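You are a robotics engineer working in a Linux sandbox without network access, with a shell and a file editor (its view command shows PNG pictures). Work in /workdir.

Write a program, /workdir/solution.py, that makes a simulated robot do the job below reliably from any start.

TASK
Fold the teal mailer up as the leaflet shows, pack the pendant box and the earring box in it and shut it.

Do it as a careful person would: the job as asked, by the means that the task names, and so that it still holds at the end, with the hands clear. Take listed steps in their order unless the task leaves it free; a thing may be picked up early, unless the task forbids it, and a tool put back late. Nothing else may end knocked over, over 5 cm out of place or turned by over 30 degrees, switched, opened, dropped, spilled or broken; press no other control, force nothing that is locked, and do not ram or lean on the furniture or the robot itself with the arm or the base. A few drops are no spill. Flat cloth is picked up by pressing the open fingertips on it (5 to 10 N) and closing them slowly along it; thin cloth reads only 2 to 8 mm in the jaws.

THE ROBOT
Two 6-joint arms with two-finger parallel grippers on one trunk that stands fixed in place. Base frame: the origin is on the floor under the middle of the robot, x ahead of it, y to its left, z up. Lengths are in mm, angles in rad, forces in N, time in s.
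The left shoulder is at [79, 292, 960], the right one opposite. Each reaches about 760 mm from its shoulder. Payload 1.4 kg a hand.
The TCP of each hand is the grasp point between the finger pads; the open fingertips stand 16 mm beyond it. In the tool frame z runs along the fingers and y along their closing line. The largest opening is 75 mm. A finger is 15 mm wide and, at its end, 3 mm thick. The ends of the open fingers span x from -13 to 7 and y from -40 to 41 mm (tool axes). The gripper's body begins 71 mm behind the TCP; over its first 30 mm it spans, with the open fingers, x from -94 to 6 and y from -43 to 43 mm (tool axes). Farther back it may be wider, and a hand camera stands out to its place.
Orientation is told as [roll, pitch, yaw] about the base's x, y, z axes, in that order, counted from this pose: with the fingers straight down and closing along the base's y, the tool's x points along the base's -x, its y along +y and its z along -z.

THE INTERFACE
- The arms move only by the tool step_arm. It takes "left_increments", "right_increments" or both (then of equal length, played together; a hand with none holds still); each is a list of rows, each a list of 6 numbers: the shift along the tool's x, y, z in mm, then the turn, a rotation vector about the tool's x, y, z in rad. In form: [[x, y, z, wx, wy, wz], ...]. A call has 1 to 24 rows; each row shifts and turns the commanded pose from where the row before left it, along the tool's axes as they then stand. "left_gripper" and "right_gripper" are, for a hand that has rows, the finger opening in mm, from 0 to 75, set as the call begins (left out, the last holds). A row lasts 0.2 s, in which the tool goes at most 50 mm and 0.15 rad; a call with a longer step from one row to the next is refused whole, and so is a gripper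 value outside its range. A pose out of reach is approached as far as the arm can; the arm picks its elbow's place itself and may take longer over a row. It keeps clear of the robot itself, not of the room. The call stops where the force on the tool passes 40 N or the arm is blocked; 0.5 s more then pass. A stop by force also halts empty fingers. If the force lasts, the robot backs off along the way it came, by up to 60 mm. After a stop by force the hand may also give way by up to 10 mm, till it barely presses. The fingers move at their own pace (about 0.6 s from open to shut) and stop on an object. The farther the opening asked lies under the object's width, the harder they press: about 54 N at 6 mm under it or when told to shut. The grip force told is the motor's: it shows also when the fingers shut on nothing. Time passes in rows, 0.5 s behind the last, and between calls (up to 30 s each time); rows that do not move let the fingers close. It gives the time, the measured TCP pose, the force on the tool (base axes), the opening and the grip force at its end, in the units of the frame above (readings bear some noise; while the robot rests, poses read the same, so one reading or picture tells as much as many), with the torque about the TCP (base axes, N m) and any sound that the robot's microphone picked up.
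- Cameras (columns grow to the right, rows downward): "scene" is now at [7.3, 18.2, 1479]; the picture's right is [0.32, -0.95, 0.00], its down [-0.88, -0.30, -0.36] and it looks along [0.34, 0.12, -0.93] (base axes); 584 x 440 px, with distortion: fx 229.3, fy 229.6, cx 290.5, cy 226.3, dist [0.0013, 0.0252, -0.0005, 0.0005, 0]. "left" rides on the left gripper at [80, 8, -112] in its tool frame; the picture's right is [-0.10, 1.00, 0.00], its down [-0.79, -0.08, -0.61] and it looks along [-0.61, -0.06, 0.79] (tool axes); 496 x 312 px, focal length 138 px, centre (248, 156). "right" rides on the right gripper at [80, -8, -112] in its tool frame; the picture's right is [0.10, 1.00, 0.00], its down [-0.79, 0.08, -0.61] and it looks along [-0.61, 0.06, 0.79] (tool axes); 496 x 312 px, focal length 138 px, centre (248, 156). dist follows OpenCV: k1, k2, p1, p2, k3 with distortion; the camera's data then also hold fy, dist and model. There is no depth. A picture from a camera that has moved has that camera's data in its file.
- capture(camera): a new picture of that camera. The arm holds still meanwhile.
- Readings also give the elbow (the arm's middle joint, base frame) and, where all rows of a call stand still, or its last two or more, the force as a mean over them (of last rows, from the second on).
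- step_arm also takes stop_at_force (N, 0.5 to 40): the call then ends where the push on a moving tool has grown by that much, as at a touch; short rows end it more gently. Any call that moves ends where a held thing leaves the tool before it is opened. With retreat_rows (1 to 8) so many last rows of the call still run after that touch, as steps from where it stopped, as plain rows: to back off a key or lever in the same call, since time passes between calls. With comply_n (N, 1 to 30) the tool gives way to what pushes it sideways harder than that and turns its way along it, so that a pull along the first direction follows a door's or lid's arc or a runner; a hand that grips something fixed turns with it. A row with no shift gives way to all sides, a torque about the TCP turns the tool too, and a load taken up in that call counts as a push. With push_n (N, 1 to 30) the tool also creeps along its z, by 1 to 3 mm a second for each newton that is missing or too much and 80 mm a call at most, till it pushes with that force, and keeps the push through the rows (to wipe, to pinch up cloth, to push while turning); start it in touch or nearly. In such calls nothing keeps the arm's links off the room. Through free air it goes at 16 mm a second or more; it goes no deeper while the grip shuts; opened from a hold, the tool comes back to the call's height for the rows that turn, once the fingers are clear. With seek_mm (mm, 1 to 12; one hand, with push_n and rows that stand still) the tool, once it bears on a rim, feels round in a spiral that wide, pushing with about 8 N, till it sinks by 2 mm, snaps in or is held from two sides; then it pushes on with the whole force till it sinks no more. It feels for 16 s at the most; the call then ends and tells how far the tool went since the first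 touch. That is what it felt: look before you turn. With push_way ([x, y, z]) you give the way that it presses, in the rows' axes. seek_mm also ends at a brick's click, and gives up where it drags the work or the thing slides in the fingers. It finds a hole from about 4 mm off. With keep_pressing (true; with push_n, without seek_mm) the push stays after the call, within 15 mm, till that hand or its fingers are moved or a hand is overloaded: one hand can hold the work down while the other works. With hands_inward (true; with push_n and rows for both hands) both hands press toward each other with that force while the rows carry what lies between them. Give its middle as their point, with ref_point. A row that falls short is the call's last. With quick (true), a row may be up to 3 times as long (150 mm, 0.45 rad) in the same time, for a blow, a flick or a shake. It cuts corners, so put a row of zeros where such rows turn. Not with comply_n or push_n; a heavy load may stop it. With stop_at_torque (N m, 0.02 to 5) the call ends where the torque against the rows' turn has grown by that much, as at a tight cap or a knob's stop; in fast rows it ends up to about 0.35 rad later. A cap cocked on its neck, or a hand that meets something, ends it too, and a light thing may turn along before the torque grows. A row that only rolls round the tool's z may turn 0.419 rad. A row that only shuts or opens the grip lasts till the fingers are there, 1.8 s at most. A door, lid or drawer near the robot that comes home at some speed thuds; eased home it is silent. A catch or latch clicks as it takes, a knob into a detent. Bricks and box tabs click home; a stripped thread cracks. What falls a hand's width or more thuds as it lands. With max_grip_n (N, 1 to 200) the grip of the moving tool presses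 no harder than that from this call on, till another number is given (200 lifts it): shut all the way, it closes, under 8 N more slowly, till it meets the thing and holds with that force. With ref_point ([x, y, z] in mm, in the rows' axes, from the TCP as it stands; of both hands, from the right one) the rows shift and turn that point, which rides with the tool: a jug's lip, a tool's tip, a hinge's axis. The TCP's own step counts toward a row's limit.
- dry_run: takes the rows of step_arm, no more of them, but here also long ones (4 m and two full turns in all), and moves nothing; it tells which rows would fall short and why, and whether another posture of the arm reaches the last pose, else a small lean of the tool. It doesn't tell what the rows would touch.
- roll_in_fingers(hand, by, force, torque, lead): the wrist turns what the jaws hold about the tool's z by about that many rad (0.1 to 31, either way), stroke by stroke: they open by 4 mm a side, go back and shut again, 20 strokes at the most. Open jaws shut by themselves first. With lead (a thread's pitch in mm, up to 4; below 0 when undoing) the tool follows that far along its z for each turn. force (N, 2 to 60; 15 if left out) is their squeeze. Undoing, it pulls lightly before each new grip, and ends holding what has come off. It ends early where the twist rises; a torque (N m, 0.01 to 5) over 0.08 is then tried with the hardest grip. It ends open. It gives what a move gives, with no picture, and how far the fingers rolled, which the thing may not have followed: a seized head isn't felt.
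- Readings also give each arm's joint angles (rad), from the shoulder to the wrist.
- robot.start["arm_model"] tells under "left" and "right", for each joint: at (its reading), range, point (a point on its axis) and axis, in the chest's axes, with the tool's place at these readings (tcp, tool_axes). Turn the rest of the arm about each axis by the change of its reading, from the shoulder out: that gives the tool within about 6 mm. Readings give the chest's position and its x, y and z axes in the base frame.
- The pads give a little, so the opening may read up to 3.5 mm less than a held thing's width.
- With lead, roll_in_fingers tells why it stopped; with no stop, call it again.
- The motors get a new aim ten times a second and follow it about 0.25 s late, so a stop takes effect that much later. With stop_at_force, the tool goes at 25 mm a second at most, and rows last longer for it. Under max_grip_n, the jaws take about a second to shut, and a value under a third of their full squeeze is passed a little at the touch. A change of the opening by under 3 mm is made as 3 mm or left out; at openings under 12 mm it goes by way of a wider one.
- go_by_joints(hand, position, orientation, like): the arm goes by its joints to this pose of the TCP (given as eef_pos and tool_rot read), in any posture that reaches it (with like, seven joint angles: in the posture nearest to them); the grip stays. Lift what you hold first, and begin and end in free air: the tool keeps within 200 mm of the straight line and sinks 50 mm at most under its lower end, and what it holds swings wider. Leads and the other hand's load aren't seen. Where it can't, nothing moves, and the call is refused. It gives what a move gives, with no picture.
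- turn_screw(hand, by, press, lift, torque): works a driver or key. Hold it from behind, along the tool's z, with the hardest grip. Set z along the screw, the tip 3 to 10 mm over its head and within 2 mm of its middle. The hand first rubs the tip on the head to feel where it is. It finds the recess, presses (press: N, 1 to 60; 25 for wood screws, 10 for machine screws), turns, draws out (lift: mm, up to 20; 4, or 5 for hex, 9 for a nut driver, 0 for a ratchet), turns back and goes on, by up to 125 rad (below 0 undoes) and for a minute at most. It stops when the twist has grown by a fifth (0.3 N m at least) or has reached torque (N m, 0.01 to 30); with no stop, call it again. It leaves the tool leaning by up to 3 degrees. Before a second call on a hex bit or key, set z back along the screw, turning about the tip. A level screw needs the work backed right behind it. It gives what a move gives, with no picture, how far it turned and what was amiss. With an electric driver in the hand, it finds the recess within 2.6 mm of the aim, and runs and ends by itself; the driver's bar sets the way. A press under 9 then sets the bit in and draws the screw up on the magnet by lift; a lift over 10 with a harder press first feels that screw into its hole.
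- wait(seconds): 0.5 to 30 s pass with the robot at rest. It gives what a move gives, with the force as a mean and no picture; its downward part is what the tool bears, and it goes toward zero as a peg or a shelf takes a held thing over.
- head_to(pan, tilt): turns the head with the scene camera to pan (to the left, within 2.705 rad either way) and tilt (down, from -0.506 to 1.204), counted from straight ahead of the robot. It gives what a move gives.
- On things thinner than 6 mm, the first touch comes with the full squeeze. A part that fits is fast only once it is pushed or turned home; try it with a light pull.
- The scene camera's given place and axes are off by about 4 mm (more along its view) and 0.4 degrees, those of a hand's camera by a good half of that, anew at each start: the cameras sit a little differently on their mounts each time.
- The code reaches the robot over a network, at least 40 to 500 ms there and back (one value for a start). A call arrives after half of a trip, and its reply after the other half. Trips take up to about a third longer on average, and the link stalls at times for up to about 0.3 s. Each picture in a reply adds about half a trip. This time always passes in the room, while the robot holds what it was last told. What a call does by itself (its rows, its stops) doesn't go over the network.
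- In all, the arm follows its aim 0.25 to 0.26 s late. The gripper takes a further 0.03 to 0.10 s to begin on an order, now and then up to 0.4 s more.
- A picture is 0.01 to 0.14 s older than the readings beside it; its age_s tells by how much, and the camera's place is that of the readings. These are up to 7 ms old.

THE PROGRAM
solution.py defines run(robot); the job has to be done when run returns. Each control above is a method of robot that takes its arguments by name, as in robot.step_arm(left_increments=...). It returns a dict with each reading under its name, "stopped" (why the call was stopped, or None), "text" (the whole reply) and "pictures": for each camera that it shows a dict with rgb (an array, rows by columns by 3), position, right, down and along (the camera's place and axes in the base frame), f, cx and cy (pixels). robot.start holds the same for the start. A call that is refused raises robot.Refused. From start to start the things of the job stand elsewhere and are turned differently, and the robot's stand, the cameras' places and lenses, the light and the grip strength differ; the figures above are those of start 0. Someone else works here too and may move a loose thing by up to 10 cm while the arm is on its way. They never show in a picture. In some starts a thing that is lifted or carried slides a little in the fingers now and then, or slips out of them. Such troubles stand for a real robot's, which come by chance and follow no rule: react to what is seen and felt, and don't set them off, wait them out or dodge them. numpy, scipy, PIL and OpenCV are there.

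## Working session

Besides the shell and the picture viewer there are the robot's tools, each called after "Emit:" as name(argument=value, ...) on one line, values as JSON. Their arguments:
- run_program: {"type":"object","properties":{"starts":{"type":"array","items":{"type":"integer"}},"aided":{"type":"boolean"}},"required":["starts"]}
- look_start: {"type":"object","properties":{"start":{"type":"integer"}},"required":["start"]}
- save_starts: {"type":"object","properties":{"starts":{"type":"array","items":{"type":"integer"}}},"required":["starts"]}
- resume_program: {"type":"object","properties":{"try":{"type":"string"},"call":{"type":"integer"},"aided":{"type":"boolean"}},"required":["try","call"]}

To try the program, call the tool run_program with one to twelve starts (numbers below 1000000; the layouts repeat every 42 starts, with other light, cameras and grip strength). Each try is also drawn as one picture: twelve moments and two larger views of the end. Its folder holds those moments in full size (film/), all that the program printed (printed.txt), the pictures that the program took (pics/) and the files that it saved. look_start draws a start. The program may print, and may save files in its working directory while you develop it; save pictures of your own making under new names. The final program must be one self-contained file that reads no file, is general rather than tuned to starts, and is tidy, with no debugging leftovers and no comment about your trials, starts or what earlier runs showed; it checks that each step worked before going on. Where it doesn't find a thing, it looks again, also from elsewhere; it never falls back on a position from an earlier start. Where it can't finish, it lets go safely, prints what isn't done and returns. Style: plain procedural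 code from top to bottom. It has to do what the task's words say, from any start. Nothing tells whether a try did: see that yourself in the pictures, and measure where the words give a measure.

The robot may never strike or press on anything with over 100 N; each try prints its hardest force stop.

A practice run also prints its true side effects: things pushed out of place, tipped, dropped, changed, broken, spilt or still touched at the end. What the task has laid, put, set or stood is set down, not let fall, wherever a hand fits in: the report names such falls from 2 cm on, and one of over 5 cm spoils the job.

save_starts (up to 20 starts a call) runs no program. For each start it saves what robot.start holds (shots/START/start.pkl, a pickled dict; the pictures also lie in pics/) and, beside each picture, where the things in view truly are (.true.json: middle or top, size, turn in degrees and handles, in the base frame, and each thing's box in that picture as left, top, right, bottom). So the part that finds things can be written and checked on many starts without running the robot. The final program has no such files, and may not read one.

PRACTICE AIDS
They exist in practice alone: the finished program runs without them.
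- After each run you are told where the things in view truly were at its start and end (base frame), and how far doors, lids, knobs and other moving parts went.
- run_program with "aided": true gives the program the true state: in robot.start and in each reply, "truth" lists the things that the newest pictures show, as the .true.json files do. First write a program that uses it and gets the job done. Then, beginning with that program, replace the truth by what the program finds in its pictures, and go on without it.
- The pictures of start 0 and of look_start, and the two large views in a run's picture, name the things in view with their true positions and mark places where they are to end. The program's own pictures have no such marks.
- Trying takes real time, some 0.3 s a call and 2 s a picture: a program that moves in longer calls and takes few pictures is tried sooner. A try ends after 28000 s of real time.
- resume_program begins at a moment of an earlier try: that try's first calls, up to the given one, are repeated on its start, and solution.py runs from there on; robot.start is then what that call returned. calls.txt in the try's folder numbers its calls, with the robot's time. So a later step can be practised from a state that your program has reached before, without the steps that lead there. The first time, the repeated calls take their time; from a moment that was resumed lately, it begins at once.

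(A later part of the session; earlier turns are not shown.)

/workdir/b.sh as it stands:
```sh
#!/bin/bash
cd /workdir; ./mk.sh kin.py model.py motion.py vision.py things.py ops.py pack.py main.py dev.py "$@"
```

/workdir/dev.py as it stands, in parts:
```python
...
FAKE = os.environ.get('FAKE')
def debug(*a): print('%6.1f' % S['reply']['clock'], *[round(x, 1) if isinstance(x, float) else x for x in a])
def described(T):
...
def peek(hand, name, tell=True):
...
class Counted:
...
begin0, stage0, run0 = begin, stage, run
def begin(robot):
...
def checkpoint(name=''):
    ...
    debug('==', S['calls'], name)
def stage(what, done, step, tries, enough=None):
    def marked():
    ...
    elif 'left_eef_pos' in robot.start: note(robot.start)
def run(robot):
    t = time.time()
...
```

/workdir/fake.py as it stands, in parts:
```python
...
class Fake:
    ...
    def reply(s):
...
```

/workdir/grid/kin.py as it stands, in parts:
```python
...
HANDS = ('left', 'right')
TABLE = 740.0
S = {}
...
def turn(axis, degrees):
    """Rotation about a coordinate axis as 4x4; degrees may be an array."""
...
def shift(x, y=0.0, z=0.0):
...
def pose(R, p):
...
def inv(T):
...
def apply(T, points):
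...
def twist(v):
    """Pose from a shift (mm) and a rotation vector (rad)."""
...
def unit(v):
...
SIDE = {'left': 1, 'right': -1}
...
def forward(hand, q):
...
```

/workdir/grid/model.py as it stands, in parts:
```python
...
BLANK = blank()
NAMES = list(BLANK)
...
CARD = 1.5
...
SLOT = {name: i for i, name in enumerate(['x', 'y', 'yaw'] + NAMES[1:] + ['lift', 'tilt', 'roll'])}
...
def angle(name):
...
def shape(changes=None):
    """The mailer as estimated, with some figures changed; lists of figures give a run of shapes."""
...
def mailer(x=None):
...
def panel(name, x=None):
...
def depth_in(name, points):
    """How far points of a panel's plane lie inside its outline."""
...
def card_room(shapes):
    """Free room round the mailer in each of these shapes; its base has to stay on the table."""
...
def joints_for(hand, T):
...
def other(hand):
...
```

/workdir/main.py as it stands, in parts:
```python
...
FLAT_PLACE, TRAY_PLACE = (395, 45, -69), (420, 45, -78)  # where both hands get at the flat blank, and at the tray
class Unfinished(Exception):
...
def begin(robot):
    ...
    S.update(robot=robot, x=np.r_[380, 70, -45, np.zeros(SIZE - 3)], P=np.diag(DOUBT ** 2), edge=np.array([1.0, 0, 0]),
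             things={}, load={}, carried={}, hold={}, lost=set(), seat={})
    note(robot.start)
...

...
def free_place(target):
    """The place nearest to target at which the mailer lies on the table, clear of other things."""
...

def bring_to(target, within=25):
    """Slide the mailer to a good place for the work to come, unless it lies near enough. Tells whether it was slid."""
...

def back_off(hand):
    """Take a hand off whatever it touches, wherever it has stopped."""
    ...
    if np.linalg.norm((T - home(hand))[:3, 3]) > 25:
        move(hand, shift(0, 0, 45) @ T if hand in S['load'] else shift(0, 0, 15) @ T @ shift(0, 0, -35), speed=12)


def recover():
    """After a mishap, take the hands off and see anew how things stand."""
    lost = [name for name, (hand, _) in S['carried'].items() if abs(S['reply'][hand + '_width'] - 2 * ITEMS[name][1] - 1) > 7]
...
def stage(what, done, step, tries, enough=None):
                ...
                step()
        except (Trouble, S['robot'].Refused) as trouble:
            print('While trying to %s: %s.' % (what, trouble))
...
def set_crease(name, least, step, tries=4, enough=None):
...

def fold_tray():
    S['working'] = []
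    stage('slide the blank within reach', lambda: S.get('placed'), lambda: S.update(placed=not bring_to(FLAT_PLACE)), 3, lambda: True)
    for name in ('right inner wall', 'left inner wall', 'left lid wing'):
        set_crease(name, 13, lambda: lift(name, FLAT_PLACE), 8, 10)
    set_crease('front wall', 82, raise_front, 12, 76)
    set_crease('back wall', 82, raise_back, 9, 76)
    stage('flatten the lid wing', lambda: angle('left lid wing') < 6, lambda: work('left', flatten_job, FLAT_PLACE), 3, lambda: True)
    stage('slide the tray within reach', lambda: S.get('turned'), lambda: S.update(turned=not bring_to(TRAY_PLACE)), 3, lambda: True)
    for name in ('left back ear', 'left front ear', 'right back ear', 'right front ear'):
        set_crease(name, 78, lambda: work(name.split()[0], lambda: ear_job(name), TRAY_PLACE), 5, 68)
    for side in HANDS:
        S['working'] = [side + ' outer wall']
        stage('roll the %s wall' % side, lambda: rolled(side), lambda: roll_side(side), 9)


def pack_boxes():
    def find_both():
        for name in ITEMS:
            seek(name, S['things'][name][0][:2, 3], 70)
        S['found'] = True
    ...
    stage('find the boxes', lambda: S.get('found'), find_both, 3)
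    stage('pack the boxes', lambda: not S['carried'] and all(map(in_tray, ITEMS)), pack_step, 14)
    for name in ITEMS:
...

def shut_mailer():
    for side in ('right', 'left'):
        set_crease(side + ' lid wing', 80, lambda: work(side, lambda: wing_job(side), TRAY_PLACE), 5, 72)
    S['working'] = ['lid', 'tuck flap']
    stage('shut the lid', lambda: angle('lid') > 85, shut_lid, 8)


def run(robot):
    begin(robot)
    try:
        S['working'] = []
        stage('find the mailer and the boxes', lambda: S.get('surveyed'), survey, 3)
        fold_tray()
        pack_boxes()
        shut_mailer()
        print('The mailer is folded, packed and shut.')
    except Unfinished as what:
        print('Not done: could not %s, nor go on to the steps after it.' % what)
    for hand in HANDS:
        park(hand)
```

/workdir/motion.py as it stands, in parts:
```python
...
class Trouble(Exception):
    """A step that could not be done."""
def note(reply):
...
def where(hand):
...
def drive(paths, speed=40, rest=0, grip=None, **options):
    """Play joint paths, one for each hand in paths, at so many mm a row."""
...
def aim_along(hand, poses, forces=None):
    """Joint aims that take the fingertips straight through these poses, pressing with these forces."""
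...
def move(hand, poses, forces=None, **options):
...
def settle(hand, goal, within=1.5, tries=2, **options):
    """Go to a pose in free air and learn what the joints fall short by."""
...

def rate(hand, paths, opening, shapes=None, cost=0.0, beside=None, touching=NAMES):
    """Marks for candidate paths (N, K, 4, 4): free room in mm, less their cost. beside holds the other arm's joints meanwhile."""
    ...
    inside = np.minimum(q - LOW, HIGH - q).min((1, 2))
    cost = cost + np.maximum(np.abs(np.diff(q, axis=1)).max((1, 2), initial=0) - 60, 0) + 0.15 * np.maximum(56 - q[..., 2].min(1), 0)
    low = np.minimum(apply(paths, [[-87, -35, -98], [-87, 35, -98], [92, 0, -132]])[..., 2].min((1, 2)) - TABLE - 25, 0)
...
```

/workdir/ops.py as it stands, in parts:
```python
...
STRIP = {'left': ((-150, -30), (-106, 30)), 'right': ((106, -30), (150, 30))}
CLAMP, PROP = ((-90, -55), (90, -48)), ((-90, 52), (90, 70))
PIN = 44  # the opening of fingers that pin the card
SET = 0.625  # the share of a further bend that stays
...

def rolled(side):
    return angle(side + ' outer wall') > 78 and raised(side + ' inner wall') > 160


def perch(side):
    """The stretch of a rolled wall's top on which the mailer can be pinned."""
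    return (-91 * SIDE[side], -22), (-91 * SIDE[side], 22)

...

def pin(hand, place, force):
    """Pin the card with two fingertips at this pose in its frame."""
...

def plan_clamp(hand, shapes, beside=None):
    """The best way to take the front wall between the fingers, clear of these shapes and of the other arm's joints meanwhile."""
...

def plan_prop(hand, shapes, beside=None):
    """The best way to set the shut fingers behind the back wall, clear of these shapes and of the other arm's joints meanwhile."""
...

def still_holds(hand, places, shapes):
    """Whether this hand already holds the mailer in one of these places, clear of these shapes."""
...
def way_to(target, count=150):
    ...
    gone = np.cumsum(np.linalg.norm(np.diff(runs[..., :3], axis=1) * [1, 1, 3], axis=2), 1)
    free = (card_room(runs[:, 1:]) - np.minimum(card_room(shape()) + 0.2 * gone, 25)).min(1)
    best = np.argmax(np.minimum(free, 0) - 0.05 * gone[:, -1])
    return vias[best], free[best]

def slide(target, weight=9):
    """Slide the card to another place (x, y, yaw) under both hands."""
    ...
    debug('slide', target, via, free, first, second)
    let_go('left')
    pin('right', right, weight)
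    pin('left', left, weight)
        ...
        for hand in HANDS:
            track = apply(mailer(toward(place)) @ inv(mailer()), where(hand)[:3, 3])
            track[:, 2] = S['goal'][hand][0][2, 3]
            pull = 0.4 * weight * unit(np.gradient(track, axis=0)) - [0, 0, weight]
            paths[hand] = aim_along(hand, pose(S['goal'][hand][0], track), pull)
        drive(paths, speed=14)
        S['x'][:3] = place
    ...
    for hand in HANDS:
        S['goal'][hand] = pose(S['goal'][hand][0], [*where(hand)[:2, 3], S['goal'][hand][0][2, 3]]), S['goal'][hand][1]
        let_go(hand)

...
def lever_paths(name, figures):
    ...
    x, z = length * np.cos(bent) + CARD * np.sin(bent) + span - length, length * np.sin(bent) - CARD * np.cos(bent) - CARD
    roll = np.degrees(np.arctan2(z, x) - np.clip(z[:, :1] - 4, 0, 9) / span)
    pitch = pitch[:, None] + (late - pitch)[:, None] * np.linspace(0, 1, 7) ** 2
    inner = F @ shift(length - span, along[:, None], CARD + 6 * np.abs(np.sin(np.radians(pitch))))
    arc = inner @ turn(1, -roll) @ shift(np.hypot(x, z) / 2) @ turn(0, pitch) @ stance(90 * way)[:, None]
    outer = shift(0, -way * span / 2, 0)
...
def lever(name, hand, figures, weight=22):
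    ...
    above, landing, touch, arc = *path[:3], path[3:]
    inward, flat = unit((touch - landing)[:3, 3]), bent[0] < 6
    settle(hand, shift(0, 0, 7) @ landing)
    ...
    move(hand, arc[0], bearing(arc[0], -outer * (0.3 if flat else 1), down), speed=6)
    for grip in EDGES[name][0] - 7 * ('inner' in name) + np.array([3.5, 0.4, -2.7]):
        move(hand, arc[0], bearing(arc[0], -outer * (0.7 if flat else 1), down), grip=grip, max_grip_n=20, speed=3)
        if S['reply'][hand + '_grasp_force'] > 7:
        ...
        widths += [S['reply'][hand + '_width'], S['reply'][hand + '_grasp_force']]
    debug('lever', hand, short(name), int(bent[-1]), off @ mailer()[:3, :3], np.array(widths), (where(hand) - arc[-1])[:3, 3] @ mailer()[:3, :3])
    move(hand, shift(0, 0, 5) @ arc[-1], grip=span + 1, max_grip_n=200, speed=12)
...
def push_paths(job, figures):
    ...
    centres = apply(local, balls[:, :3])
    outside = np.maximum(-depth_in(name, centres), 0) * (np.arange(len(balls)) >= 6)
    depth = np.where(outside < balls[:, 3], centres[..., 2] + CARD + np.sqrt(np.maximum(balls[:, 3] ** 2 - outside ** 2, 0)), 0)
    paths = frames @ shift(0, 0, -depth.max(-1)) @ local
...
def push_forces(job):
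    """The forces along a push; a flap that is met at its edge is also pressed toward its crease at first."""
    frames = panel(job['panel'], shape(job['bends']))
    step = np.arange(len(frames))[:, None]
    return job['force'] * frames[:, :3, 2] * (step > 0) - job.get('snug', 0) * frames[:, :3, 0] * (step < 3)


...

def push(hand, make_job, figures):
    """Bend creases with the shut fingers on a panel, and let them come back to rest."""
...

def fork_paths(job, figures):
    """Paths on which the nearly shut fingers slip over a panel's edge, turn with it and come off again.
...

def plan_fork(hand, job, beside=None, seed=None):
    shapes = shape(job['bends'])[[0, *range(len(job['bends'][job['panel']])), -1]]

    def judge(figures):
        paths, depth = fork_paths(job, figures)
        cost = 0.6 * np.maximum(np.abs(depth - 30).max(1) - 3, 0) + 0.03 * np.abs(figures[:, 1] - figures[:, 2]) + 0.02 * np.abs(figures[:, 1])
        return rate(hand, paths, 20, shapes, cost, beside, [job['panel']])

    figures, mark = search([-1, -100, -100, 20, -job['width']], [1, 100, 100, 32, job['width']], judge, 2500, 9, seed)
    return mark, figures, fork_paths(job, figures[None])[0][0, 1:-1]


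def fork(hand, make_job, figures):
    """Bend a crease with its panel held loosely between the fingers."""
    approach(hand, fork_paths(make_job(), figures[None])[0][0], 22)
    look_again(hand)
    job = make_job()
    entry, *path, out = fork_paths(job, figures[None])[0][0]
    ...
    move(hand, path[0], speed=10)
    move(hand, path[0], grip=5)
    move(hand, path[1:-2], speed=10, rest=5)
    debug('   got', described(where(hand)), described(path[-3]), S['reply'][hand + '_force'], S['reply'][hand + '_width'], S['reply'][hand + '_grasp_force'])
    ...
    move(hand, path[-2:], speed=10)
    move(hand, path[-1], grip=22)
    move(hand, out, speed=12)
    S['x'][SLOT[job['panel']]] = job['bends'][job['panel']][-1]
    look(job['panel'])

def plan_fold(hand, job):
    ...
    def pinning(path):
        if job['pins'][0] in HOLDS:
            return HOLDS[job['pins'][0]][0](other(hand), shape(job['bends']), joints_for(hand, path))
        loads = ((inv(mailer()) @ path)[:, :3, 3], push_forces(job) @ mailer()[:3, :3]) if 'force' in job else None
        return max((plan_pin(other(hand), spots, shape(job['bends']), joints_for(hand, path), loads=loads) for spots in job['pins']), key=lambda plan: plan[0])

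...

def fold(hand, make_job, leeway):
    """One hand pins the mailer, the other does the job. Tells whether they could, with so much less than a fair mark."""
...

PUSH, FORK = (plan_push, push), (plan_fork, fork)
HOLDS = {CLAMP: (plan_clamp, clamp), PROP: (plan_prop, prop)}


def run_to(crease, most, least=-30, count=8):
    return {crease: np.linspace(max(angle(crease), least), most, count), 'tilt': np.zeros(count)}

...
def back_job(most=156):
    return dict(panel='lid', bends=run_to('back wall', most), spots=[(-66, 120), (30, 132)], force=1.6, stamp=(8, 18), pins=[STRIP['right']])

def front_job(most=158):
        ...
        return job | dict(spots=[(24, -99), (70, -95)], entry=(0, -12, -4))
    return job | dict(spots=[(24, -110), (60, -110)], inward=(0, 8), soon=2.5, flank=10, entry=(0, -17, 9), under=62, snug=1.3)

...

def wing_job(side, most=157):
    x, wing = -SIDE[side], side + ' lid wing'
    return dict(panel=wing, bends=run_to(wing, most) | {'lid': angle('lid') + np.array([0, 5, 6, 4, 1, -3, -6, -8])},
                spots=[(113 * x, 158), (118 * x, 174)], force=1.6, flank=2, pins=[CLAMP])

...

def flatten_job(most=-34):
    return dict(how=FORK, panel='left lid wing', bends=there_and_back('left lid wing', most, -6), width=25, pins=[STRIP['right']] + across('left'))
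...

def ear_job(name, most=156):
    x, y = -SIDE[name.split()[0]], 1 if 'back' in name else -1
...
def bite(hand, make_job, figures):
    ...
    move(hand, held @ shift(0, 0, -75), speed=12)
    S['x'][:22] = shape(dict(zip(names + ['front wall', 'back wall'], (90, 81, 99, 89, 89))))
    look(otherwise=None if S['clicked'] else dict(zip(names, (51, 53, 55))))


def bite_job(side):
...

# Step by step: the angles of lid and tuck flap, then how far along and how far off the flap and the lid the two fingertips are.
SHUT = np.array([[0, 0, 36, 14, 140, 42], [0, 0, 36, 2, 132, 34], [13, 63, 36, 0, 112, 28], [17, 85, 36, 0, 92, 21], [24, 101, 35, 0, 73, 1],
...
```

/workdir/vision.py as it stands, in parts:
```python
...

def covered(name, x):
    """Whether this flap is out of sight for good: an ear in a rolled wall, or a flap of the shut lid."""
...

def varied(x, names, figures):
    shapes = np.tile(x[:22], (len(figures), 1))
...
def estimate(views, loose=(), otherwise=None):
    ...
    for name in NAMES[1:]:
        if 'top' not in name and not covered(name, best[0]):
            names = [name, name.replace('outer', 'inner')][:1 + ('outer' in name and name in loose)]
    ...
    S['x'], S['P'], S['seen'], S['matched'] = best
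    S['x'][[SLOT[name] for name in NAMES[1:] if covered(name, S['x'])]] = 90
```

```bash
cd /workdir; cp ops.py old/ops_080.py; cp main.py old/main_080.py; cat > tmp/ed1.py <<'EOF'
import re
s=open('/workdir/ops.py').read()
def rep(a,b,n=1):
    global s
    assert s.count(a)>=1, a
    s=s.replace(a,b) if n==0 else s.replace(a,b,n)
def cut(a,b,new=''):
    global s
    i=s.index(a); j=s.index(b,i) if b else len(s)
    s=s[:i]+new+s[j:]
rep("CLAMP, PROP = ((-90, -55), (90, -48)), ((-90, 52), (90, 70))","CLAMP = (-90, -55), (90, -48)")
rep("return (-91 * SIDE[side], -22), (-91 * SIDE[side], 22)","return (-93 * SIDE[side], -22), (-93 * SIDE[side], 22)")
cut("def pin(hand, place, force):","def plan_clamp",'''def bed(hand, contact, force):
    """Press both fingertips down at this pose. Gives the pose at the height and slant at which they truly bear."""
    for asked in (min(force, 9), force, force):
        move(hand, contact, [0, 0, -asked], speed=6)
        felt = where(hand)
        slant = unit(np.cross(contact[:3, 1], [0, 0, 1])) * (felt[2, 1] - contact[2, 1])
        contact = pose(twist([0, 0, 0, *slant]) @ contact, [*contact[:2, 3], felt[2, 3] + 0.04 * asked])
    return contact


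def pin(hand, place, force):
    """Pin the card with two fingertips at this pose in its frame."""
    approach(hand, pin_paths(place[None], shape()[None])[0], PIN)
    look_again(hand)
    contact = mailer() @ place
    settle(hand, shift(0, 0, 6) @ contact, tries=1)
    move(hand, contact, speed=6)
    felt = bed(hand, contact, force)
    move(hand, felt, [0, 0, -force], speed=6)
    debug('pin', hand, described(where(hand)), S['reply'][hand + '_force'], 'dz %.1f roll %.1f' % (felt[2, 3] - contact[2, 3], 57 * (felt[2, 1] - contact[2, 1])))
    if felt[2, 3] < contact[2, 3] - 10:
        raise Trouble('the %s hand missed the card' % hand)
    S['hold'][hand] = place
    S['x'][19:22] = 0


''')
cut("def plan_prop(","def still_holds")
rep('''    free = (card_room(runs[:, 1:]) - np.minimum(card_room(shape()) + 0.2 * gone, 25)).min(1)
''','''    rooms = card_room(runs)
    wanted = np.minimum(rooms[:, :1] + 0.25 * gone, rooms[:, -1:] + 0.25 * (gone[:, -1:] - gone))
    free = (rooms[:, 1:] - np.minimum(wanted, 35)).min(1)
''')
rep('''    let_go('left')
    pin('right', right, weight)''','''    if min(first, second) < -12:
        raise Trouble('the hands cannot slide the mailer')
    let_go('left')
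    pin('right', right, weight)''')
rep('''            track = apply(mailer(toward(place)) @ inv(mailer()), where(hand)[:3, 3])
            track[:, 2] = S['goal'][hand][0][2, 3]
            pull = 0.4 * weight * unit(np.gradient(track, axis=0)) - [0, 0, weight]
            paths[hand] = aim_along(hand, pose(S['goal'][hand][0], track), pull)
''','''            track = mailer(toward(place)) @ inv(mailer()) @ resting(hand)
            pull = 0.4 * weight * unit(np.gradient(track[:, :3, 3], axis=0)) - [0, 0, weight]
            paths[hand] = aim_along(hand, track, pull)
''')
rep('''        S['goal'][hand] = pose(S['goal'][hand][0], [*where(hand)[:2, 3], S['goal'][hand][0][2, 3]]), S['goal'][hand][1]
        let_go(hand)''','''        move(hand, resting(hand), [0, 0, -weight], speed=8)
    for hand in HANDS:
        let_go(hand)''')
rep('''def slide(target, weight=9):''','''def resting(hand):
    """The pose aimed at, moved sideways to where the hand has come to rest."""
    return pose(S['goal'][hand][0], [*where(hand)[:2, 3], S['goal'][hand][0][2, 3]])


def slide(target, weight=9):''')
# lever
rep('''    roll = np.degrees(np.arctan2(z, x) - np.clip(z[:, :1] - 4, 0, 9) / span)
''','''    deep = z[:, :1] + 2 * CARD
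    width = np.sqrt(x * x + z * z - deep * deep)
    roll = np.degrees(np.arctan2(z, x) - np.arctan2(deep, width))
''')
rep("shift(np.hypot(x, z) / 2) @ turn(0, pitch)","shift(width / 2) @ turn(0, pitch)")
cut("    inward, flat = unit(","    for grip in EDGES",'''    inward = unit((touch - landing)[:3, 3])
    settle(hand, shift(0, 0, 7) @ landing)
    move(hand, shift(0, 0, -5) @ landing, speed=4)
    level = shift(0, 0, apply(where(hand) - landing, outer)[2] + 0.6)
    move(hand, [level @ landing, shift(*(3 * inward)) @ level @ touch], speed=4)
    off = (where(hand) - level @ touch)[:3, 3]
    felt = bed(hand, shift(*off[:2]) @ level @ arc[0], weight)
    slant = 57 * (felt[2, 1] - arc[0][2, 1]) * np.sign(outer[1])
    risen = apply(felt - level @ landing, outer)[2]
    arc = felt @ inv(arc[0]) @ arc
''')
rep("-outer * (0.7 if flat else 1), down), grip=grip","-0.7 * outer, down), grip=grip")
rep("debug('lever', hand, short(name), int(bent[-1]), off @ mailer()[:3, :3], np.array(widths), (where(hand) - arc[-1])[:3, 3] @ mailer()[:3, :3])",
    "debug('lever', hand, short(name), 'to%d level %.1f slant %.1f risen %.1f' % (bent[-1], level[2, 3], slant, risen), off @ mailer()[:3, :3], np.array(widths))")
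# push
rep("    outside = np.maximum(-depth_in(name, centres), 0) * (np.arange(len(balls)) >= 6)\n",
    "    outside = np.maximum(-depth_in(name, centres), 0) * (np.arange(len(balls)) >= 6) * (not job.get('wide'))\n")
rep("    return job['force'] * frames[:, :3, 2] * (step > 0) - job.get('snug', 0) * frames[:, :3, 0] * (step < 3)\n",
    "    normal, inward = (np.reshape(job.get(key, 0), (-1, 1)) for key in ('force', 'snug'))\n    return normal * frames[:, :3, 2] * (step > 0) - inward * frames[:, :3, 0]\n")
rep('"""The forces along a push; a flap that is met at its edge is also pressed toward its crease at first."""','"""The forces along a push: against the panel, and along it toward its crease."""')
cut("def push(hand, make_job, figures):","def fork_paths",'''def press(hand, make_job, figures):
    """Lead a panel through the job's shapes with the shut fingers. Gives the job, the path and the panel's normals."""
    path = push_paths(make_job(), figures[None])[0][0]
    approach(hand, np.vstack([shift(0, 0, max(TABLE + 15 - path[0, 2, 3], 0)) @ path[:1], path]), 0)
    look_again(hand)
    job = make_job()
    entry, *path = push_paths(job, figures[None])[0][0]
    path, normals, forces = np.array(path), panel(job['panel'], shape(job['bends']))[:, :3, 2], push_forces(job)
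    debug('push', hand, described(path[0]), described(path[(len(path) - 1) // 2]), described(path[-1]))
    settle(hand, shift(0, 0, 3) @ entry)
    move(hand, [entry, path[0]], speed=7)
    entered = described(where(hand))
    held, weight = S['goal'][other(hand)]
    for steps in np.array_split(np.arange(len(path)), job.get('parts', 2)):
        braced = weight[:3] - forces[steps] * [0.8, 0.8, 0] * (other(hand) in S['hold'])
        drive({hand: aim_along(hand, path[steps], forces[steps]), other(hand): aim_along(other(hand), [held] * len(steps), braced)},
              speed=job.get('speed', 10))
        entered += described(where(hand))
        if 'parts' in job: peek(hand, job['panel'])
    for force in job.get('stamp', ()):
        move(hand, path[-1], force * normals[-1], speed=6, rest=3)
    debug('   got', entered, S['reply'][hand + '_force'])
    peek(hand, next(iter(job['bends'])))
    return job, path, normals, (held, weight)


def push(hand, make_job, figures):
    """Overbend a crease, and let it come back to rest."""
    job, path, normals, holding = press(hand, make_job, figures)
    crease, bent = next(iter(job['bends'].items()))
    rest = max(set_after(min(bent[-1], 156)), angle(crease))
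    pause(1)
    steps = np.arange(len(bent) - 2, max(np.searchsorted(bent, rest - 4) - 2, -1), -1)
    easing = job['force'] * normals[steps] * np.maximum(bent[steps, None] - rest, 0) / (bent[-1] - rest)
    drive({hand: aim_along(hand, path[steps], easing), other(hand): aim_along(other(hand), *holding)}, speed=10)
    move(hand, shift(*(-6 * normals[steps[-1]])) @ path[steps[-1]] @ shift(0, 0, -15), speed=20)
    S['x'][SLOT[crease]] = rest
    look(crease, *[name for name in family(crease)[1:] if 'ear' in name])


def stroke(hand, make_job, figures):
    """Push the lid to where it stays by itself."""
    job, path, normals, holding = press(hand, make_job, figures)
    clear = shift(*(-12 * normals[-1])) @ path[-1]
    drive({hand: aim_along(hand, clear), other(hand): aim_along(other(hand), *holding)}, speed=4)
    move(hand, clear @ shift(0, 0, -30), speed=15)
    S['x'][:22] = shape(job['bends'])[-1]
    look(otherwise=SPRUNG)


''')
cut("def plan_fork(","def fork(",'''def plan_fork(hand, job, beside=None, seed=None):
    shapes = shape(job['bends'])

    def judge(figures):
        paths, depth = fork_paths(job, figures)
        cost = 0.6 * np.maximum(np.abs(depth - 29).max(1) - 3, 0) + 0.03 * np.abs(figures[:, 1] - figures[:, 2]) + 0.01 * np.abs(figures[:, 1])
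        marks = rate(hand, paths[:, 1:-1], 8, shapes, cost, beside, [job['panel']])
        good = marks > -999
        ends = rate(hand, paths[good][:, [0, 1, -2, -1]], FORK_OPEN, shapes[[0, 0, -1, -1]], cost[good], beside, [job['panel']], False)
        marks[good] = np.minimum(marks[good], ends)
        return marks

    figures, mark = search([-1, -110, -110, 20, -job['width']], [1, 110, 110, 36, job['width']], judge, 4000, 9, seed)
    return mark, figures, fork_paths(job, figures[None])[0][0, 1:-1]


''')
rep("figures[None])[0][0], 22)\n    look_again","figures[None])[0][0], FORK_OPEN)\n    look_again")
rep("move(hand, path[-1], grip=22)","move(hand, path[-1], grip=FORK_OPEN)")
rep("PIN = 44  # the opening of fingers that pin the card","PIN, FORK_OPEN = 44, 32  # the openings of fingers that pin the card, and that slip over its edge")
rep('''    S['x'][SLOT[job['panel']]] = job['bends'][job['panel']][-1]
    look(job['panel'])''','''    S['x'][:22] = shape(job['bends'])[-1]
    look(*[name for name in job['bends'] if name != 'tilt'])''')
rep('''        if job['pins'][0] in HOLDS:
            return HOLDS[job['pins'][0]][0](other(hand), shape(job['bends']), joints_for(hand, path))
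''','''        if not job['pins']:
            return 99, None
        if CLAMP in job['pins']:
            return plan_clamp(other(hand), shape(job['bends']), joints_for(hand, path))
''')
rep('''        if job['pins'][0] in HOLDS:
            HOLDS[job['pins'][0]][1](helper, place)
        else:
            pin(helper, place, 14 if place[2, 3] > 30 else 20)''','''        if not job['pins']:
            park(helper)
        elif CLAMP in job['pins']:
            clamp(helper, place)
        else:
            pin(helper, place, 16 if place[2, 3] > 30 else 20)''')
rep('''PUSH, FORK = (plan_push, push), (plan_fork, fork)
HOLDS = {CLAMP: (plan_clamp, clamp), PROP: (plan_prop, prop)}
''','''PUSH, STROKE, FORK = (plan_push, push), (plan_push, stroke), (plan_fork, fork)
''')
rep('''def run_to(crease, most, least=-30, count=8):
    return {crease: np.linspace(max(angle(crease), least), most, count), 'tilt': np.zeros(count)}''','''def run_to(crease, most, least=-70, count=8, early=0):
    return {crease: np.linspace(max(angle(crease) - early, least), most, count), 'tilt': np.zeros(count)}''')
rep('''spots=[(-66, 120), (30, 132)], force=1.6, stamp=(8, 18), pins=[STRIP['right']])''','''spots=[(-66, 120), (30, 130)], inward=(0, -18), wide=True, force=1.6,
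                stamp=(8, 16), pins=[STRIP['right']])''')
rep('''    return job | dict(spots=[(24, -110), (60, -110)], inward=(0, 8), soon=2.5, flank=10, entry=(0, -17, 9), under=62, snug=1.3)''',
'''    return job | dict(bends=run_to('front wall', most, 8, 10, 4), spots=[(24, -109), (60, -109)], inward=(0, 7), soon=2.5, flank=10,
                      entry=(0, -17, 6), under=60, snug=1.3 * (np.arange(10) < 3))''')
rep("def wing_job(side, most=157):","def wing_job(side, most=160):")
rep("spots=[(113 * x, 158), (118 * x, 174)], force=1.6, flank=2","spots=[(113 * x, 158), (118 * x, 174)], force=1.9, flank=2")
cut("def flatten_job(","def ear_job",'''def flatten_job(side, most=-34):
    wing = side + ' lid wing'
    return dict(how=FORK, panel=wing, bends=there_and_back(wing, most, -6), width=25, pins=[STRIP[other(side)]] * (not rolled(other(side))) + across(side))


def tuck_job(most=122):
    """The lid is leaned back meanwhile, which brings the whole turn within the wrist's range."""
    lid = np.interp(np.arange(7), [0, 4, 6], [angle('lid'), -22, -5])
    return dict(how=FORK, panel='tuck flap', bends=there_and_back('tuck flap', most, 56) | {'lid': lid}, width=58, pins=[CLAMP])


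''')
cut("# Step by step: the angles of lid and tuck flap, then",None,'''# Step by step, the angles of lid and tuck flap as the flap is led in behind the front wall; and where they stand if it springs out.
TUCK_IN = np.array([(-20, 0), (14, 62), (24, 70), (33, 80), (40, 92), (44, 104), (48, 114), (54, 115), (60, 114), (66, 111)])
SPRUNG = {'lid': 35, 'tuck flap': 62}
LID = 99.6


def crease_torque(name, bent, stiffness):
    """What a crease takes (N mm) at these angles."""
    return stiffness * np.minimum(bent - angle(name), (1 - SET) * bent + SET * ELASTIC)


def tuck_in_job(side, lever_arm=29):
    """A fingertip on the tuck flap bends it in, and by its friction also draws the lid down."""
    lid, tuck = np.maximum(TUCK_IN, [min(angle('lid'), 48), min(angle('tuck flap'), 92)]).T
    force = crease_torque('tuck flap', tuck, 1.4) / lever_arm
    turning = force * (lever_arm + LID * np.cos(np.radians(tuck)))
    snug = (turning - crease_torque('lid', lid, 1.5)) / (LID * np.sin(np.radians(np.maximum(tuck, 45))))
    return dict(how=STROKE, panel='tuck flap', bends={'tuck flap': tuck, 'lid': lid, 'tilt': 0 * lid}, force=force, snug=snug, flank=0, speed=6, parts=5,
                spots=[(-45, 214 + lever_arm), (45, 214 + lever_arm)], pins=[perch(other(side))])


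def home_job():
    lid = np.linspace(min(angle('lid'), 85), 91, 4)
    bends = {'lid': lid, 'tuck flap': np.interp(lid, [55, 70, 91], [107, 103, 89]), 'tilt': 0 * lid}
    return dict(how=STROKE, panel='lid', bends=bends, spots=[(-25, 190), (25, 200)], force=1.5, flank=0, speed=5, stamp=(4, 8), pins=[])
''')
open('/workdir/ops.py','w').write(s)

s=open('/workdir/motion.py').read()
rep("def rate(hand, paths, opening, shapes=None, cost=0.0, beside=None, touching=NAMES):","def rate(hand, paths, opening, shapes=None, cost=0.0, beside=None, touching=NAMES, smooth=True):")
rep("cost = cost + np.maximum(np.abs(np.diff(q, axis=1)).max((1, 2), initial=0) - 60, 0) + 0.15","cost = cost + smooth * np.maximum(np.abs(np.diff(q, axis=1)).max((1, 2), initial=0) - 60, 0) + 0.15")
open('/workdir/motion.py','w').write(s)
EOF
python3 tmp/ed1.py; cat > tmp/t3.py <<'EOF'
import sys; sys.path.insert(0,'/workdir')
from off import *
S.update(pickle.load(open('/workdir/runs/079_start2/state_509.pkl','rb'))); S['reply']={'clock':0,'text':''}
for n in ITEMS: S['things'].pop(n,None)
ops.debug=lambda *a: print('   ',a[-1],end='')
hand=sys.argv[1]
for place in ((420,45,-78),(440,65,-76),(400,45,-70)):
  S['x'][:3]=place
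  seta(llw=-5,rlw=0,l=0,tf=0)
  print(place,hand,'fork',end=''); m,pl,f=plan_fold(hand,tuck_job()); print(np.round(f))
  seta(tf=56,l=-5)
  print('  wing',end=''); m,pl,f=plan_fold(hand,wing_job(hand)); print()
  seta(llw=87,rlw=87)
  job=tuck_in_job(hand)
  print('  in',end=''); m,pl,f=plan_fold(hand,job); p=push_paths(job,f[None])[0][0]; print(described(p[1]),described(p[-1]),described(mailer()@pl))
  seta(l=64,tf=105)
  print('  home',end=''); m,pl,f=plan_fold(hand,home_job()); print()
EOF
export OMP_NUM_THREADS=1 OPENBLAS_NUM_THREADS=1; time (python3 tmp/t3.py left > tmp/a.txt & python3 tmp/t3.py right > tmp/b.txt; wait); cat tmp/a.txt tmp/b.txt
```

```text
(420, 45, -78) left fork    work 5 pin 14[ 1. 85. 91. 25. 52.]
  wing    work 11 pin 13
  in    work 14 pin 3(0 47 186|y-15 l47>172) (-0 -44 80|y-23 l51>-141) (93 -16 66|y-0 l27>-0)
  home    work 15 pin 99
(440, 65, -76) left fork    work 9 pin 14[ 1. 89. 90. 33. 48.]
  wing    work 10 pin 14
  in    work 14 pin -3(0 48 187|y-0 l50>178) (0 -43 80|y-19 l44>-128) (93 16 66|y-0 l39>0)
  home    work 15 pin 99
(400, 45, -70) left fork    work -127 pin 15[ 0. 93. 91. 20. 56.]
  wing    work 14 pin 13
  in    work 14 pin 1(-0 48 187|y3 l67>151) (-0 -43 80|y-11 l52>-146) (93 15 66|y-0 l32>-0)
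  home    work 15 pin 99
(420, 45, -78) right fork    work 10 pin 14[ -0. -79. -81.  27. -51.]
  wing    work 8 pin 14
  in    work 14 pin -2(-2 48 186|y176 l37>-30) (-2 -44 80|y-156 l57>-42) (-93 15 66|y-180 l38>-180)
  home    work 15 pin 99
(440, 65, -76) right fork    work -63 pin 4[  1. -69. -61.  36.  22.]
  wing    work 7 pin 14
  in    work 12 pin 1(32 48 187|y166 l40>-30) (32 -42 80|y-174 l58>-70) (-93 2 66|y-180 l28>-180)
  home    work 15 pin 99
(400, 45, -70) right fork    work -53 pin 4[  0. -63. -46.  36.  22.]
  wing    work -11 pin 15
  in    work 14 pin -5(-0 47 186|y-178 l36>-29) (-0 -43 80|y-164 l52>-43) (-93 -14 66|y0 l46>-180)
  home    work 15 pin 99
real	1m31.376s
user	2m36.098s
sys	0m4.886s
```

```bash
cd /workdir; cat > tmp/e.py <<'EOF'
class E:
    def __init__(s,f): s.f='/workdir/'+f; s.s=open(s.f).read()
    def rep(s,a,b):
        assert s.s.count(a)>=1, a
        s.s=s.s.replace(a,b,1); return s
    def cut(s,a,b,new=''):
        i=s.s.index(a); j=s.s.index(b,i) if b else len(s.s)
        s.s=s.s[:i]+new+s.s[j:]; return s
    def save(s): open(s.f,'w').write(s.s)
EOF
cat > tmp/ed2.py <<'EOF'
from e import E
o=E('ops.py')
o.rep('''    move(hand, path[0], grip=5)
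    move(hand, path[1:-2], speed=10, rest=5)''','''    move(hand, path[0], grip=0, max_grip_n=12, rest=5)
    if S['reply'][hand + '_width'] < 0.8:
        raise Trouble('the %s hand missed the %s' % (hand, job['panel']))
    move(hand, path[1:-2], speed=10, rest=5)''')
o.rep("move(hand, path[-1], grip=FORK_OPEN)","move(hand, path[-1], grip=FORK_OPEN, max_grip_n=200)")
o.rep('"""Bend a crease with its panel held loosely between the fingers."""','"""Bend a crease with its panel held lightly between the fingers."""')
o.rep("rate(hand, paths[:, 1:-1], 8,","rate(hand, paths[:, 1:-1], 3,")
o.rep("def flatten_job(side, most=-34):","def flatten_job(side, most=-29):")
o.rep("def tuck_job(most=122):","def tuck_job(most=108, lean=-28):")
o.rep("[angle('lid'), -22, -5]","[angle('lid'), lean, -8]")
o.save()
EOF
cd tmp; python3 ed2.py; cd ..; cat > tmp/t3.py <<'EOF'
import sys; sys.path.insert(0,'/workdir')
from off import *
S.update(pickle.load(open('/workdir/runs/079_start2/state_509.pkl','rb'))); S['reply']={'clock':0,'text':''}
for n in ITEMS: S['things'].pop(n,None)
hand=sys.argv[1]
for place in ((420,45,-78),(440,65,-76),(400,45,-70),(430,30,-70),(410,70,-84)):
  S['x'][:3]=place
  seta(llw=-5,rlw=0,l=0,tf=0)
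  print(place,hand,end=' ')
  for lean in (-18,-28,-38):
    m,f,p=plan_fork(hand,tuck_job(108,lean)); print('%.0f'%m,np.round(f[1:]),end=' ')
  print()
EOF
export OMP_NUM_THREADS=1 OPENBLAS_NUM_THREADS=1; time (python3 tmp/t3.py left > tmp/a.txt & python3 tmp/t3.py right > tmp/b.txt; wait); cat tmp/a.txt tmp/b.txt; grep -A12 "^## 509 " runs/079_start2/texts.txt | cut -c1-150 | head -8
```

```text
(420, 45, -78) left 7 [ 38.  38.  33. -39.] 8 [33. 33. 27. 58.] 8 [35. 35. 27. 58.] 
(440, 65, -76) left 7 [ 43.  43.  36. -52.] 8 [31. 31. 29. 58.] 8 [35. 33. 28. 58.] 
(400, 45, -70) left 7 [ 32.  13.  31. -55.] 8 [32. 32. 34. -6.] 8 [32. 33. 29. 58.] 
(430, 30, -70) left 8 [ 35.  35.  34. -12.] 8 [33. 33. 28. 58.] 8 [44. 44. 30. 55.] 
(410, 70, -84) left 7 [65. 65. 32. 51.] 8 [18. 18. 29. 58.] 8 [35. 35. 27. 58.] 
(420, 45, -78) right 8 [-56. -55.  31. -53.] 8 [-59. -59.  32. -51.] 8 [-60. -60.  33. -52.] 
(440, 65, -76) right -67 [-69. -18.  36.  23.] -65 [-69.  -7.  36.  22.] -66 [-69.  -9.  36.  23.] 
(400, 45, -70) right -47 [-59.  -7.  36.  29.] -49 [-60. -36.  36.  25.] -48 [-59.   4.  36.  28.] 
(430, 30, -70) right -776 [-56. -54.  36.  51.] -774 [28. 45. 26. 54.] -774 [28. 39. 33. 45.] 
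(410, 70, -84) right 8 [-38. -38.  30. -56.] 8 [-61. -61.  32. -52.] 8 [-62. -61.  31. -52.] 
## 509 capture {'camera': 'scene'} 
taken
## 510 step_arm {'right_increments': 20} 
clock: 896.5
left_eef_pos: [297.8, 317.2, 988.1]
left_tool_rot: [-0.082, 0.056, -0.635]
left_force: [0.5, 0.4, 0.1]
left_ft_torque: [0.04, -0.01, -0.01]
real	0m49.268s
user	1m32.264s
sys	0m3.676s
```

```bash
cd /workdir; cat > tmp/ed3.py <<'EOF'
from e import E
o=E('ops.py')
o.rep("def tuck_job(most=108, lean=-28):","def tuck_job(most=108, lean=-20):")
o.rep("[angle('lid'), lean, -8]","[angle('lid'), lean, -5]")
o.rep("pins=[perch(other(side))])\n\n\ndef home_job","pins=[perch(other(side))], fair=-3)\n\n\ndef home_job")
o.rep('''def fold(hand, make_job, leeway):''','''def ease(hand, job):
    """By how much the best plan for a job beats a fair mark."""
    free = card_room(shape(job['bends'])).min()
    return free if free < 0 else plan_fold(hand, job)[0] - job.get('fair', 2)


def fold(hand, make_job, leeway):''')
o.save()

v=E('vision.py')
v.cut("def covered(name, x):","def varied",'''def settled(name, x):
    """The angle of a crease that is known for good: those of a latched side with its ears, and the flaps of the shut lid."""
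    if name.split()[0] in S['latched'] and 'wing' not in name:
        return 81 if 'top' in name else 99 if 'inner' in name else 90
    return 90 if BLANK[name][0] == 'lid' and x[SLOT['lid']] > 82 else None


''')
v.rep("if 'top' not in name and not covered(name, best[0]):","if 'top' not in name and not settled(name, best[0]):")
v.rep("    S['x'][[SLOT[name] for name in NAMES[1:] if covered(name, S['x'])]] = 90","    S['x'][3:19] = [settled(name, S['x']) or angle(name) for name in NAMES[1:]]")
v.save()

o=E('ops.py')
o.cut("def rolled(side):","def perch",'''def rolled(side):
    return side in S['latched']


''')
o.rep('''    S['x'][:22] = shape(dict(zip(names + ['front wall', 'back wall'], (90, 81, 99, 89, 89))))
    look(otherwise=None if S['clicked'] else dict(zip(names, (51, 53, 55))))''','''    S['x'][:22] = shape(dict(zip(names + ['front wall', 'back wall'], (90, 81, 99, 89, 89))))
    look(otherwise=dict(zip(names, (51, 53, 55))))
    if angle(names[0]) > 78 and raised(names[2]) > (150 if S['clicked'] else 165):
        S['latched'].add(hand)''')
o.save()

m=E('main.py')
m.rep("things={}, load={}, carried={}, hold={}, lost=set(), seat={})","things={}, load={}, carried={}, hold={}, lost=set(), seat={}, latched=set())")
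m.cut("def bring_to(","def back_off",'''def bring_to(target):
    """Slide the mailer to a good place for the work to come. Tells whether it lay there already."""
    place = free_place(target)
    near = np.linalg.norm((S['x'][:3] - place) * [1, 0.6, 3]) < 25
    if not near:
        slide(place)
    return near


def relocate(judge, target):
    """Slide the mailer to a place round target at which judge gives a clearly better mark. Tells whether there was one."""
    here, mark, best = S['x'][:3].copy(), judge() + 4, None
    for offset in ((0, 0, 0), (0, 0, 12), (-25, 0, 0), (25, 0, 0), (0, 35, 0), (0, -35, 0), (0, 0, -10), (-20, 20, 20)):
        if mark < 4:
            S['x'][:3] = place = free_place(np.add(target, offset))
            there = judge()
            if there > mark and np.linalg.norm((place - here) * [1, 1, 3]) > 15:
                mark, best = there, place
    S['x'][:3] = here
    if best is not None:
        slide(best)
    return best is not None


def work(hand, make_job, place=TRAY_PLACE):
    """Do a fold; where the hands cannot get at it, slide the mailer to a better place first."""
    if not fold(hand, make_job, 0):
        relocate(lambda: ease(hand, make_job()), place)
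        if not fold(hand, make_job, 12):
            raise Trouble('the hands cannot get at the ' + make_job()['panel'])


def lift(name, place=FLAT_PLACE):
    def plan():
        return max((plan_lever(hand, name) for hand in HANDS), key=lambda plan: plan[0])

    mark, hand, figures = plan()
    debug('plan lever', name, mark)
    if mark < 4 and relocate(lambda: plan()[0] - 4, place):
        mark, hand, figures = plan()
    if mark < -12:
        raise Trouble('no hand can get at the ' + name)
    lever(name, hand, figures)


def raise_front():
    if angle('front wall') < 17 and S.setdefault('levered', []).count('front wall') < 3 or angle('front wall') < 12:
        S['levered'].append('front wall')
        lift('front wall')
    else:
        work('right', front_job, FLAT_PLACE)


def raise_back():
    if angle('back wall') > 30:
        work('left', back_job, FLAT_PLACE)
    elif angle('left lid wing') < 12 and angle('back wall') < 12:
        lift('left lid wing')
    else:
        work('left', scoop_job, FLAT_PLACE)


def flatten(side):
    """A lid wing that stands forward would catch the side wall as it is rolled."""
    S['working'] = [side + ' lid wing']
    stage('flatten the %s lid wing' % side, lambda: angle(side + ' lid wing') < 7, lambda: work(side, lambda: flatten_job(side), FLAT_PLACE), 3, lambda: True)


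def fold_ears(side, least):
    def fold_ear(name):
        wall = BLANK[name][0]
        work(side, lambda: upright_job(wall, side) if angle(wall) < 58 else ear_job(name))

    for name in (side + ' back ear', side + ' front ear'):
        set_crease(name, least, lambda: fold_ear(name), 6, 66)


def roll_side(side):
    """Roll a side wall over the ears; first set right what has sprung back or been knocked."""
    flatten(side)
    if angle(side + ' outer wall') > 36:
        for wall in ('back wall', 'front wall'):
            if angle(wall) < 80 and not rolled(other(side)):
                work(side, lambda: upright_job(wall, side))
        work(side, lambda: bite_job(side))
    elif angle(side + ' outer wall') < 12 and raised(side + ' inner wall') < 9:
        lift(side + ' inner wall', TRAY_PLACE)
    else:
        fold_ears(side, 70)
        work(side, lambda: side_job(side))


def fold_flaps(tuck, wings):
    set_crease('tuck flap', tuck, lambda: work('left', tuck_job), 4, 38)
    for side in HANDS:
        set_crease(side + ' lid wing', wings, lambda: work(side, lambda: wing_job(side)), 5, 70)


def shut_lid():
    if angle('lid') > 52 and angle('tuck flap') > 88:
        work('left', home_job)
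    elif angle('lid') > 50:
        work('left', tuck_job)
    else:
        fold_flaps(42, 72)
        work('left', lambda: tuck_in_job('left'))


''')
m.rep('''        move(hand, shift(0, 0, 45) @ T if hand in S['load'] else shift(0, 0, 15) @ T @ shift(0, 0, -35), speed=12)
''','''        try:
            move(hand, shift(0, 0, 45) @ T if hand in S['load'] else shift(0, 0, 15) @ T @ shift(0, 0, -35), speed=12)
        except Trouble:
            S['lost'].add(hand)
''')
m.cut("def fold_tray():","def pack_boxes",'''def fold_tray():
    S['working'] = []
    stage('slide the blank within reach', lambda: S.get('placed'), lambda: S.update(placed=bring_to(FLAT_PLACE)), 3, lambda: True)
    for name in ('right inner wall', 'left inner wall', 'left lid wing'):
        set_crease(name, 13, lambda: lift(name), 8, 10)
    for least in (82, 66):
        set_crease('front wall', least, raise_front, 14, min(least, 76))
        set_crease('back wall', least, raise_back, 10, min(least, 76))
    flatten('left')
    stage('slide the tray within reach', lambda: S.get('turned'), lambda: S.update(turned=bring_to(TRAY_PLACE)), 3, lambda: True)
    for side in HANDS:
        fold_ears(side, 78)
    for side in HANDS:
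        S['working'] = [side + ' outer wall']
        stage('roll the %s wall' % side, lambda: rolled(side), lambda: roll_side(side), 9)


''')
m.rep('''    def find_both():
''','''    def find_both():
        park('left')
''')
m.rep("pack_step, 14)","pack_step, 20)")
m.cut("def shut_mailer():",None,'''def shut_mailer():
    fold_flaps(46, 80)
    S['working'] = ['lid', 'tuck flap']
    stage('shut the lid', lambda: angle('lid') > 85, shut_lid, 10)


def withdraw():
    for name in list(S['carried']):
        put(name)
    for hand in HANDS:
        park(hand)
    S['withdrawn'] = True


def run(robot):
    begin(robot)
    try:
        S['working'] = []
        stage('find the mailer and the boxes', lambda: S.get('surveyed'), survey, 3)
        fold_tray()
        pack_boxes()
        shut_mailer()
        print('The mailer is folded, packed and shut.')
    except Unfinished as what:
        print('Not done: could not %s, nor go on to the steps after it.' % what)
    stage('take the hands clear', lambda: S.get('withdrawn'), withdraw, 4, lambda: True)
''')
m.rep("except (Trouble, S['robot'].Refused) as trouble:","except (Trouble, S['robot'].Refused, np.linalg.LinAlgError) as trouble:")
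m.save()

d=E('dev.py')
d.cut("def stage(what","def run(robot)",'''DEPTH, COUNT = [0], {}
def stage(what, done, step, tries, enough=None):
    def marked():
        checkpoint(what); step()
    top = DEPTH[0] == 0
    if top:
        COUNT[what] = COUNT.get(what, 0) + 1
        key = what + (str(COUNT[what]) if COUNT[what] > 1 else '')
        if key in S['passed'] or what == 'flatten the left lid wing' and 'flatten the lid wing' in S['passed']: return
    DEPTH[0] += 1
    try: stage0(what, done, marked, tries, enough)
    finally: DEPTH[0] -= 1
    if top: S['passed'].add(key)
def resume(robot):
    import base64
    def fits(entry):
        st = robot.start
        if 'left_eef_pos' in st: return abs(st['clock'] - entry[0])
        return min(abs(p['f'] - entry[1][n][0]) + abs(p['cx'] - entry[1][n][1]) + abs(p['cy'] - entry[1][n][2]) for n, p in st['pictures'].items())
    entry = STATE[0] if FAKE or len(STATE) == 1 else min(STATE, key=fits)
    S.update(pickle.loads(base64.b64decode(entry[2])), robot=Counted(robot), log=[])
    if 'latched' not in S:
        S['latched'] = {side for side in HANDS if 'roll the %s wall' % side in S['passed']}
        S['passed'].discard('fold the left lid wing2')
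        if 'roll the left wall' in S['passed']: S['passed'].add('fold the left lid wing')
    if FAKE:
        robot.G = globals(); robot.T = {h: forward(h, S['sent'][h]) for h in HANDS}; robot.w = dict(S['opening']); note(robot.reply())
    elif 'left_eef_pos' in robot.start: note(robot.start)
''')
d.save()
EOF
cd tmp; python3 ed3.py; cd ..; ls runs/079_start2/ | head -20 | tr '\n' ' '; ls runs/079_start2/pics | head -4; cat runs/079_start2/pics/000_scene.json | head -c 400; cat fs.sh; cat fake.py | head -60
```

```text
calls.txt film film.png log.pkl out.txt pics printed.txt solution.py state_0.pkl state_108.pkl state_132.pkl state_157.pkl state_183.pkl state_199.pkl state_227.pkl state_250.pkl state_266.pkl state_27.pkl state_291.pkl state_306.pkl 000_left.json
000_left.png
000_right.json
000_right.png
{"position": [-0.2, 699.5, 1343.2], "right": [-0.8611, -0.5084, 0.0], "down": [-0.2966, 0.5023, -0.8122], "along": [0.413, -0.6994, -0.5833], "f": 455.5, "cx": 290.5, "cy": 226.3, "fy": 456.1, "dist": [0.0013, 0.0252, -0.0005, 0.0005, 0], "model": "radial", "age_s": 0.115}#!/bin/bash
grep -v '^ *[0-9.]* *\(pin\|push\|got\|squee\|seat\|shutting\|lever\|==\|fork\|bite\|clamp\|down\)' tmp/f$1.txt | cut -c8-150 | sed -e 's/^plan //' -e 's/ work//' | awk '{printf "%s | ", $0} END {print ""}'
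"ideal dummy robot: runs solution.py offline"
import sys,runpy,os,json,time
import util
from kin import *
class Fake:
    class Refused(Exception): pass
    def __init__(s,n):
        s.start=util.start(n);s.start['truth']=list(util.truth(n).values())
        s.T={h:reading(s.start,h) for h in HANDS};s.n=0;s.t=0;s.w={h:75 for h in HANDS}
    def reply(s):
        r=dict(stopped=None,text='heard: click',clock=s.t)
        for h in HANDS:
            T=s.T[h]
            G=s.G['S']
            if np.any(G['goal'][h][1]) if 'goal' in G else False: T=forward(h,s.G['joints_for'](h,G['goal'][h][0]))
            elif 'aim' in G: T=forward(h,G['aim'][h])
            r[h+'_eef_pos']=T[:3,3]*1;r[h+'_tool_rot']=Rotation.from_matrix((T@DOWN)[:3,:3]).as_euler('xyz');r[h+'_force']=[0,0,0];r[h+'_width']=max(2.6,s.w[h],G['opening'][h] if G.get('load',{}).get(h) is not None else 0);r[h+'_grasp_force']=0;r[h+'_ft_torque']=[0,0,0]
        return r
    def step_arm(s,**k):
        s.n+=1;s.t+=.7
        for i in range(max(len(k.get(h+'_increments',[])) for h in HANDS)):
            s.t+=.2
            for h in HANDS:
                if h+'_increments' in k:
                    r=k[h+'_increments'][i];s.T[h]=s.T[h]@twist(r);s.w[h]=49 if k.get('max_grip_n')==30 else k.get(h+'_gripper',s.w[h])
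                    assert np.linalg.norm(r[:3])<50 and np.linalg.norm(r[3:])<.15,r
        return s.reply()
    def go_by_joints(s,**k): return s.reply()
    def wait(s,**k): return s.reply()
    def capture(s,camera): return dict(pictures=s.start['pictures'],truth=s.start['truth'])
f=Fake(int(sys.argv[1]));os.chdir('/workdir/tmp');os.environ['FAKE']=sys.argv[1]
f.G={};exec(compile(open('/workdir/solution.py').read(),'solution.py','exec'),f.G);t=time.time();f.G['run'](f);print('calls',f.n,'cpu',round(time.time()-t))
```

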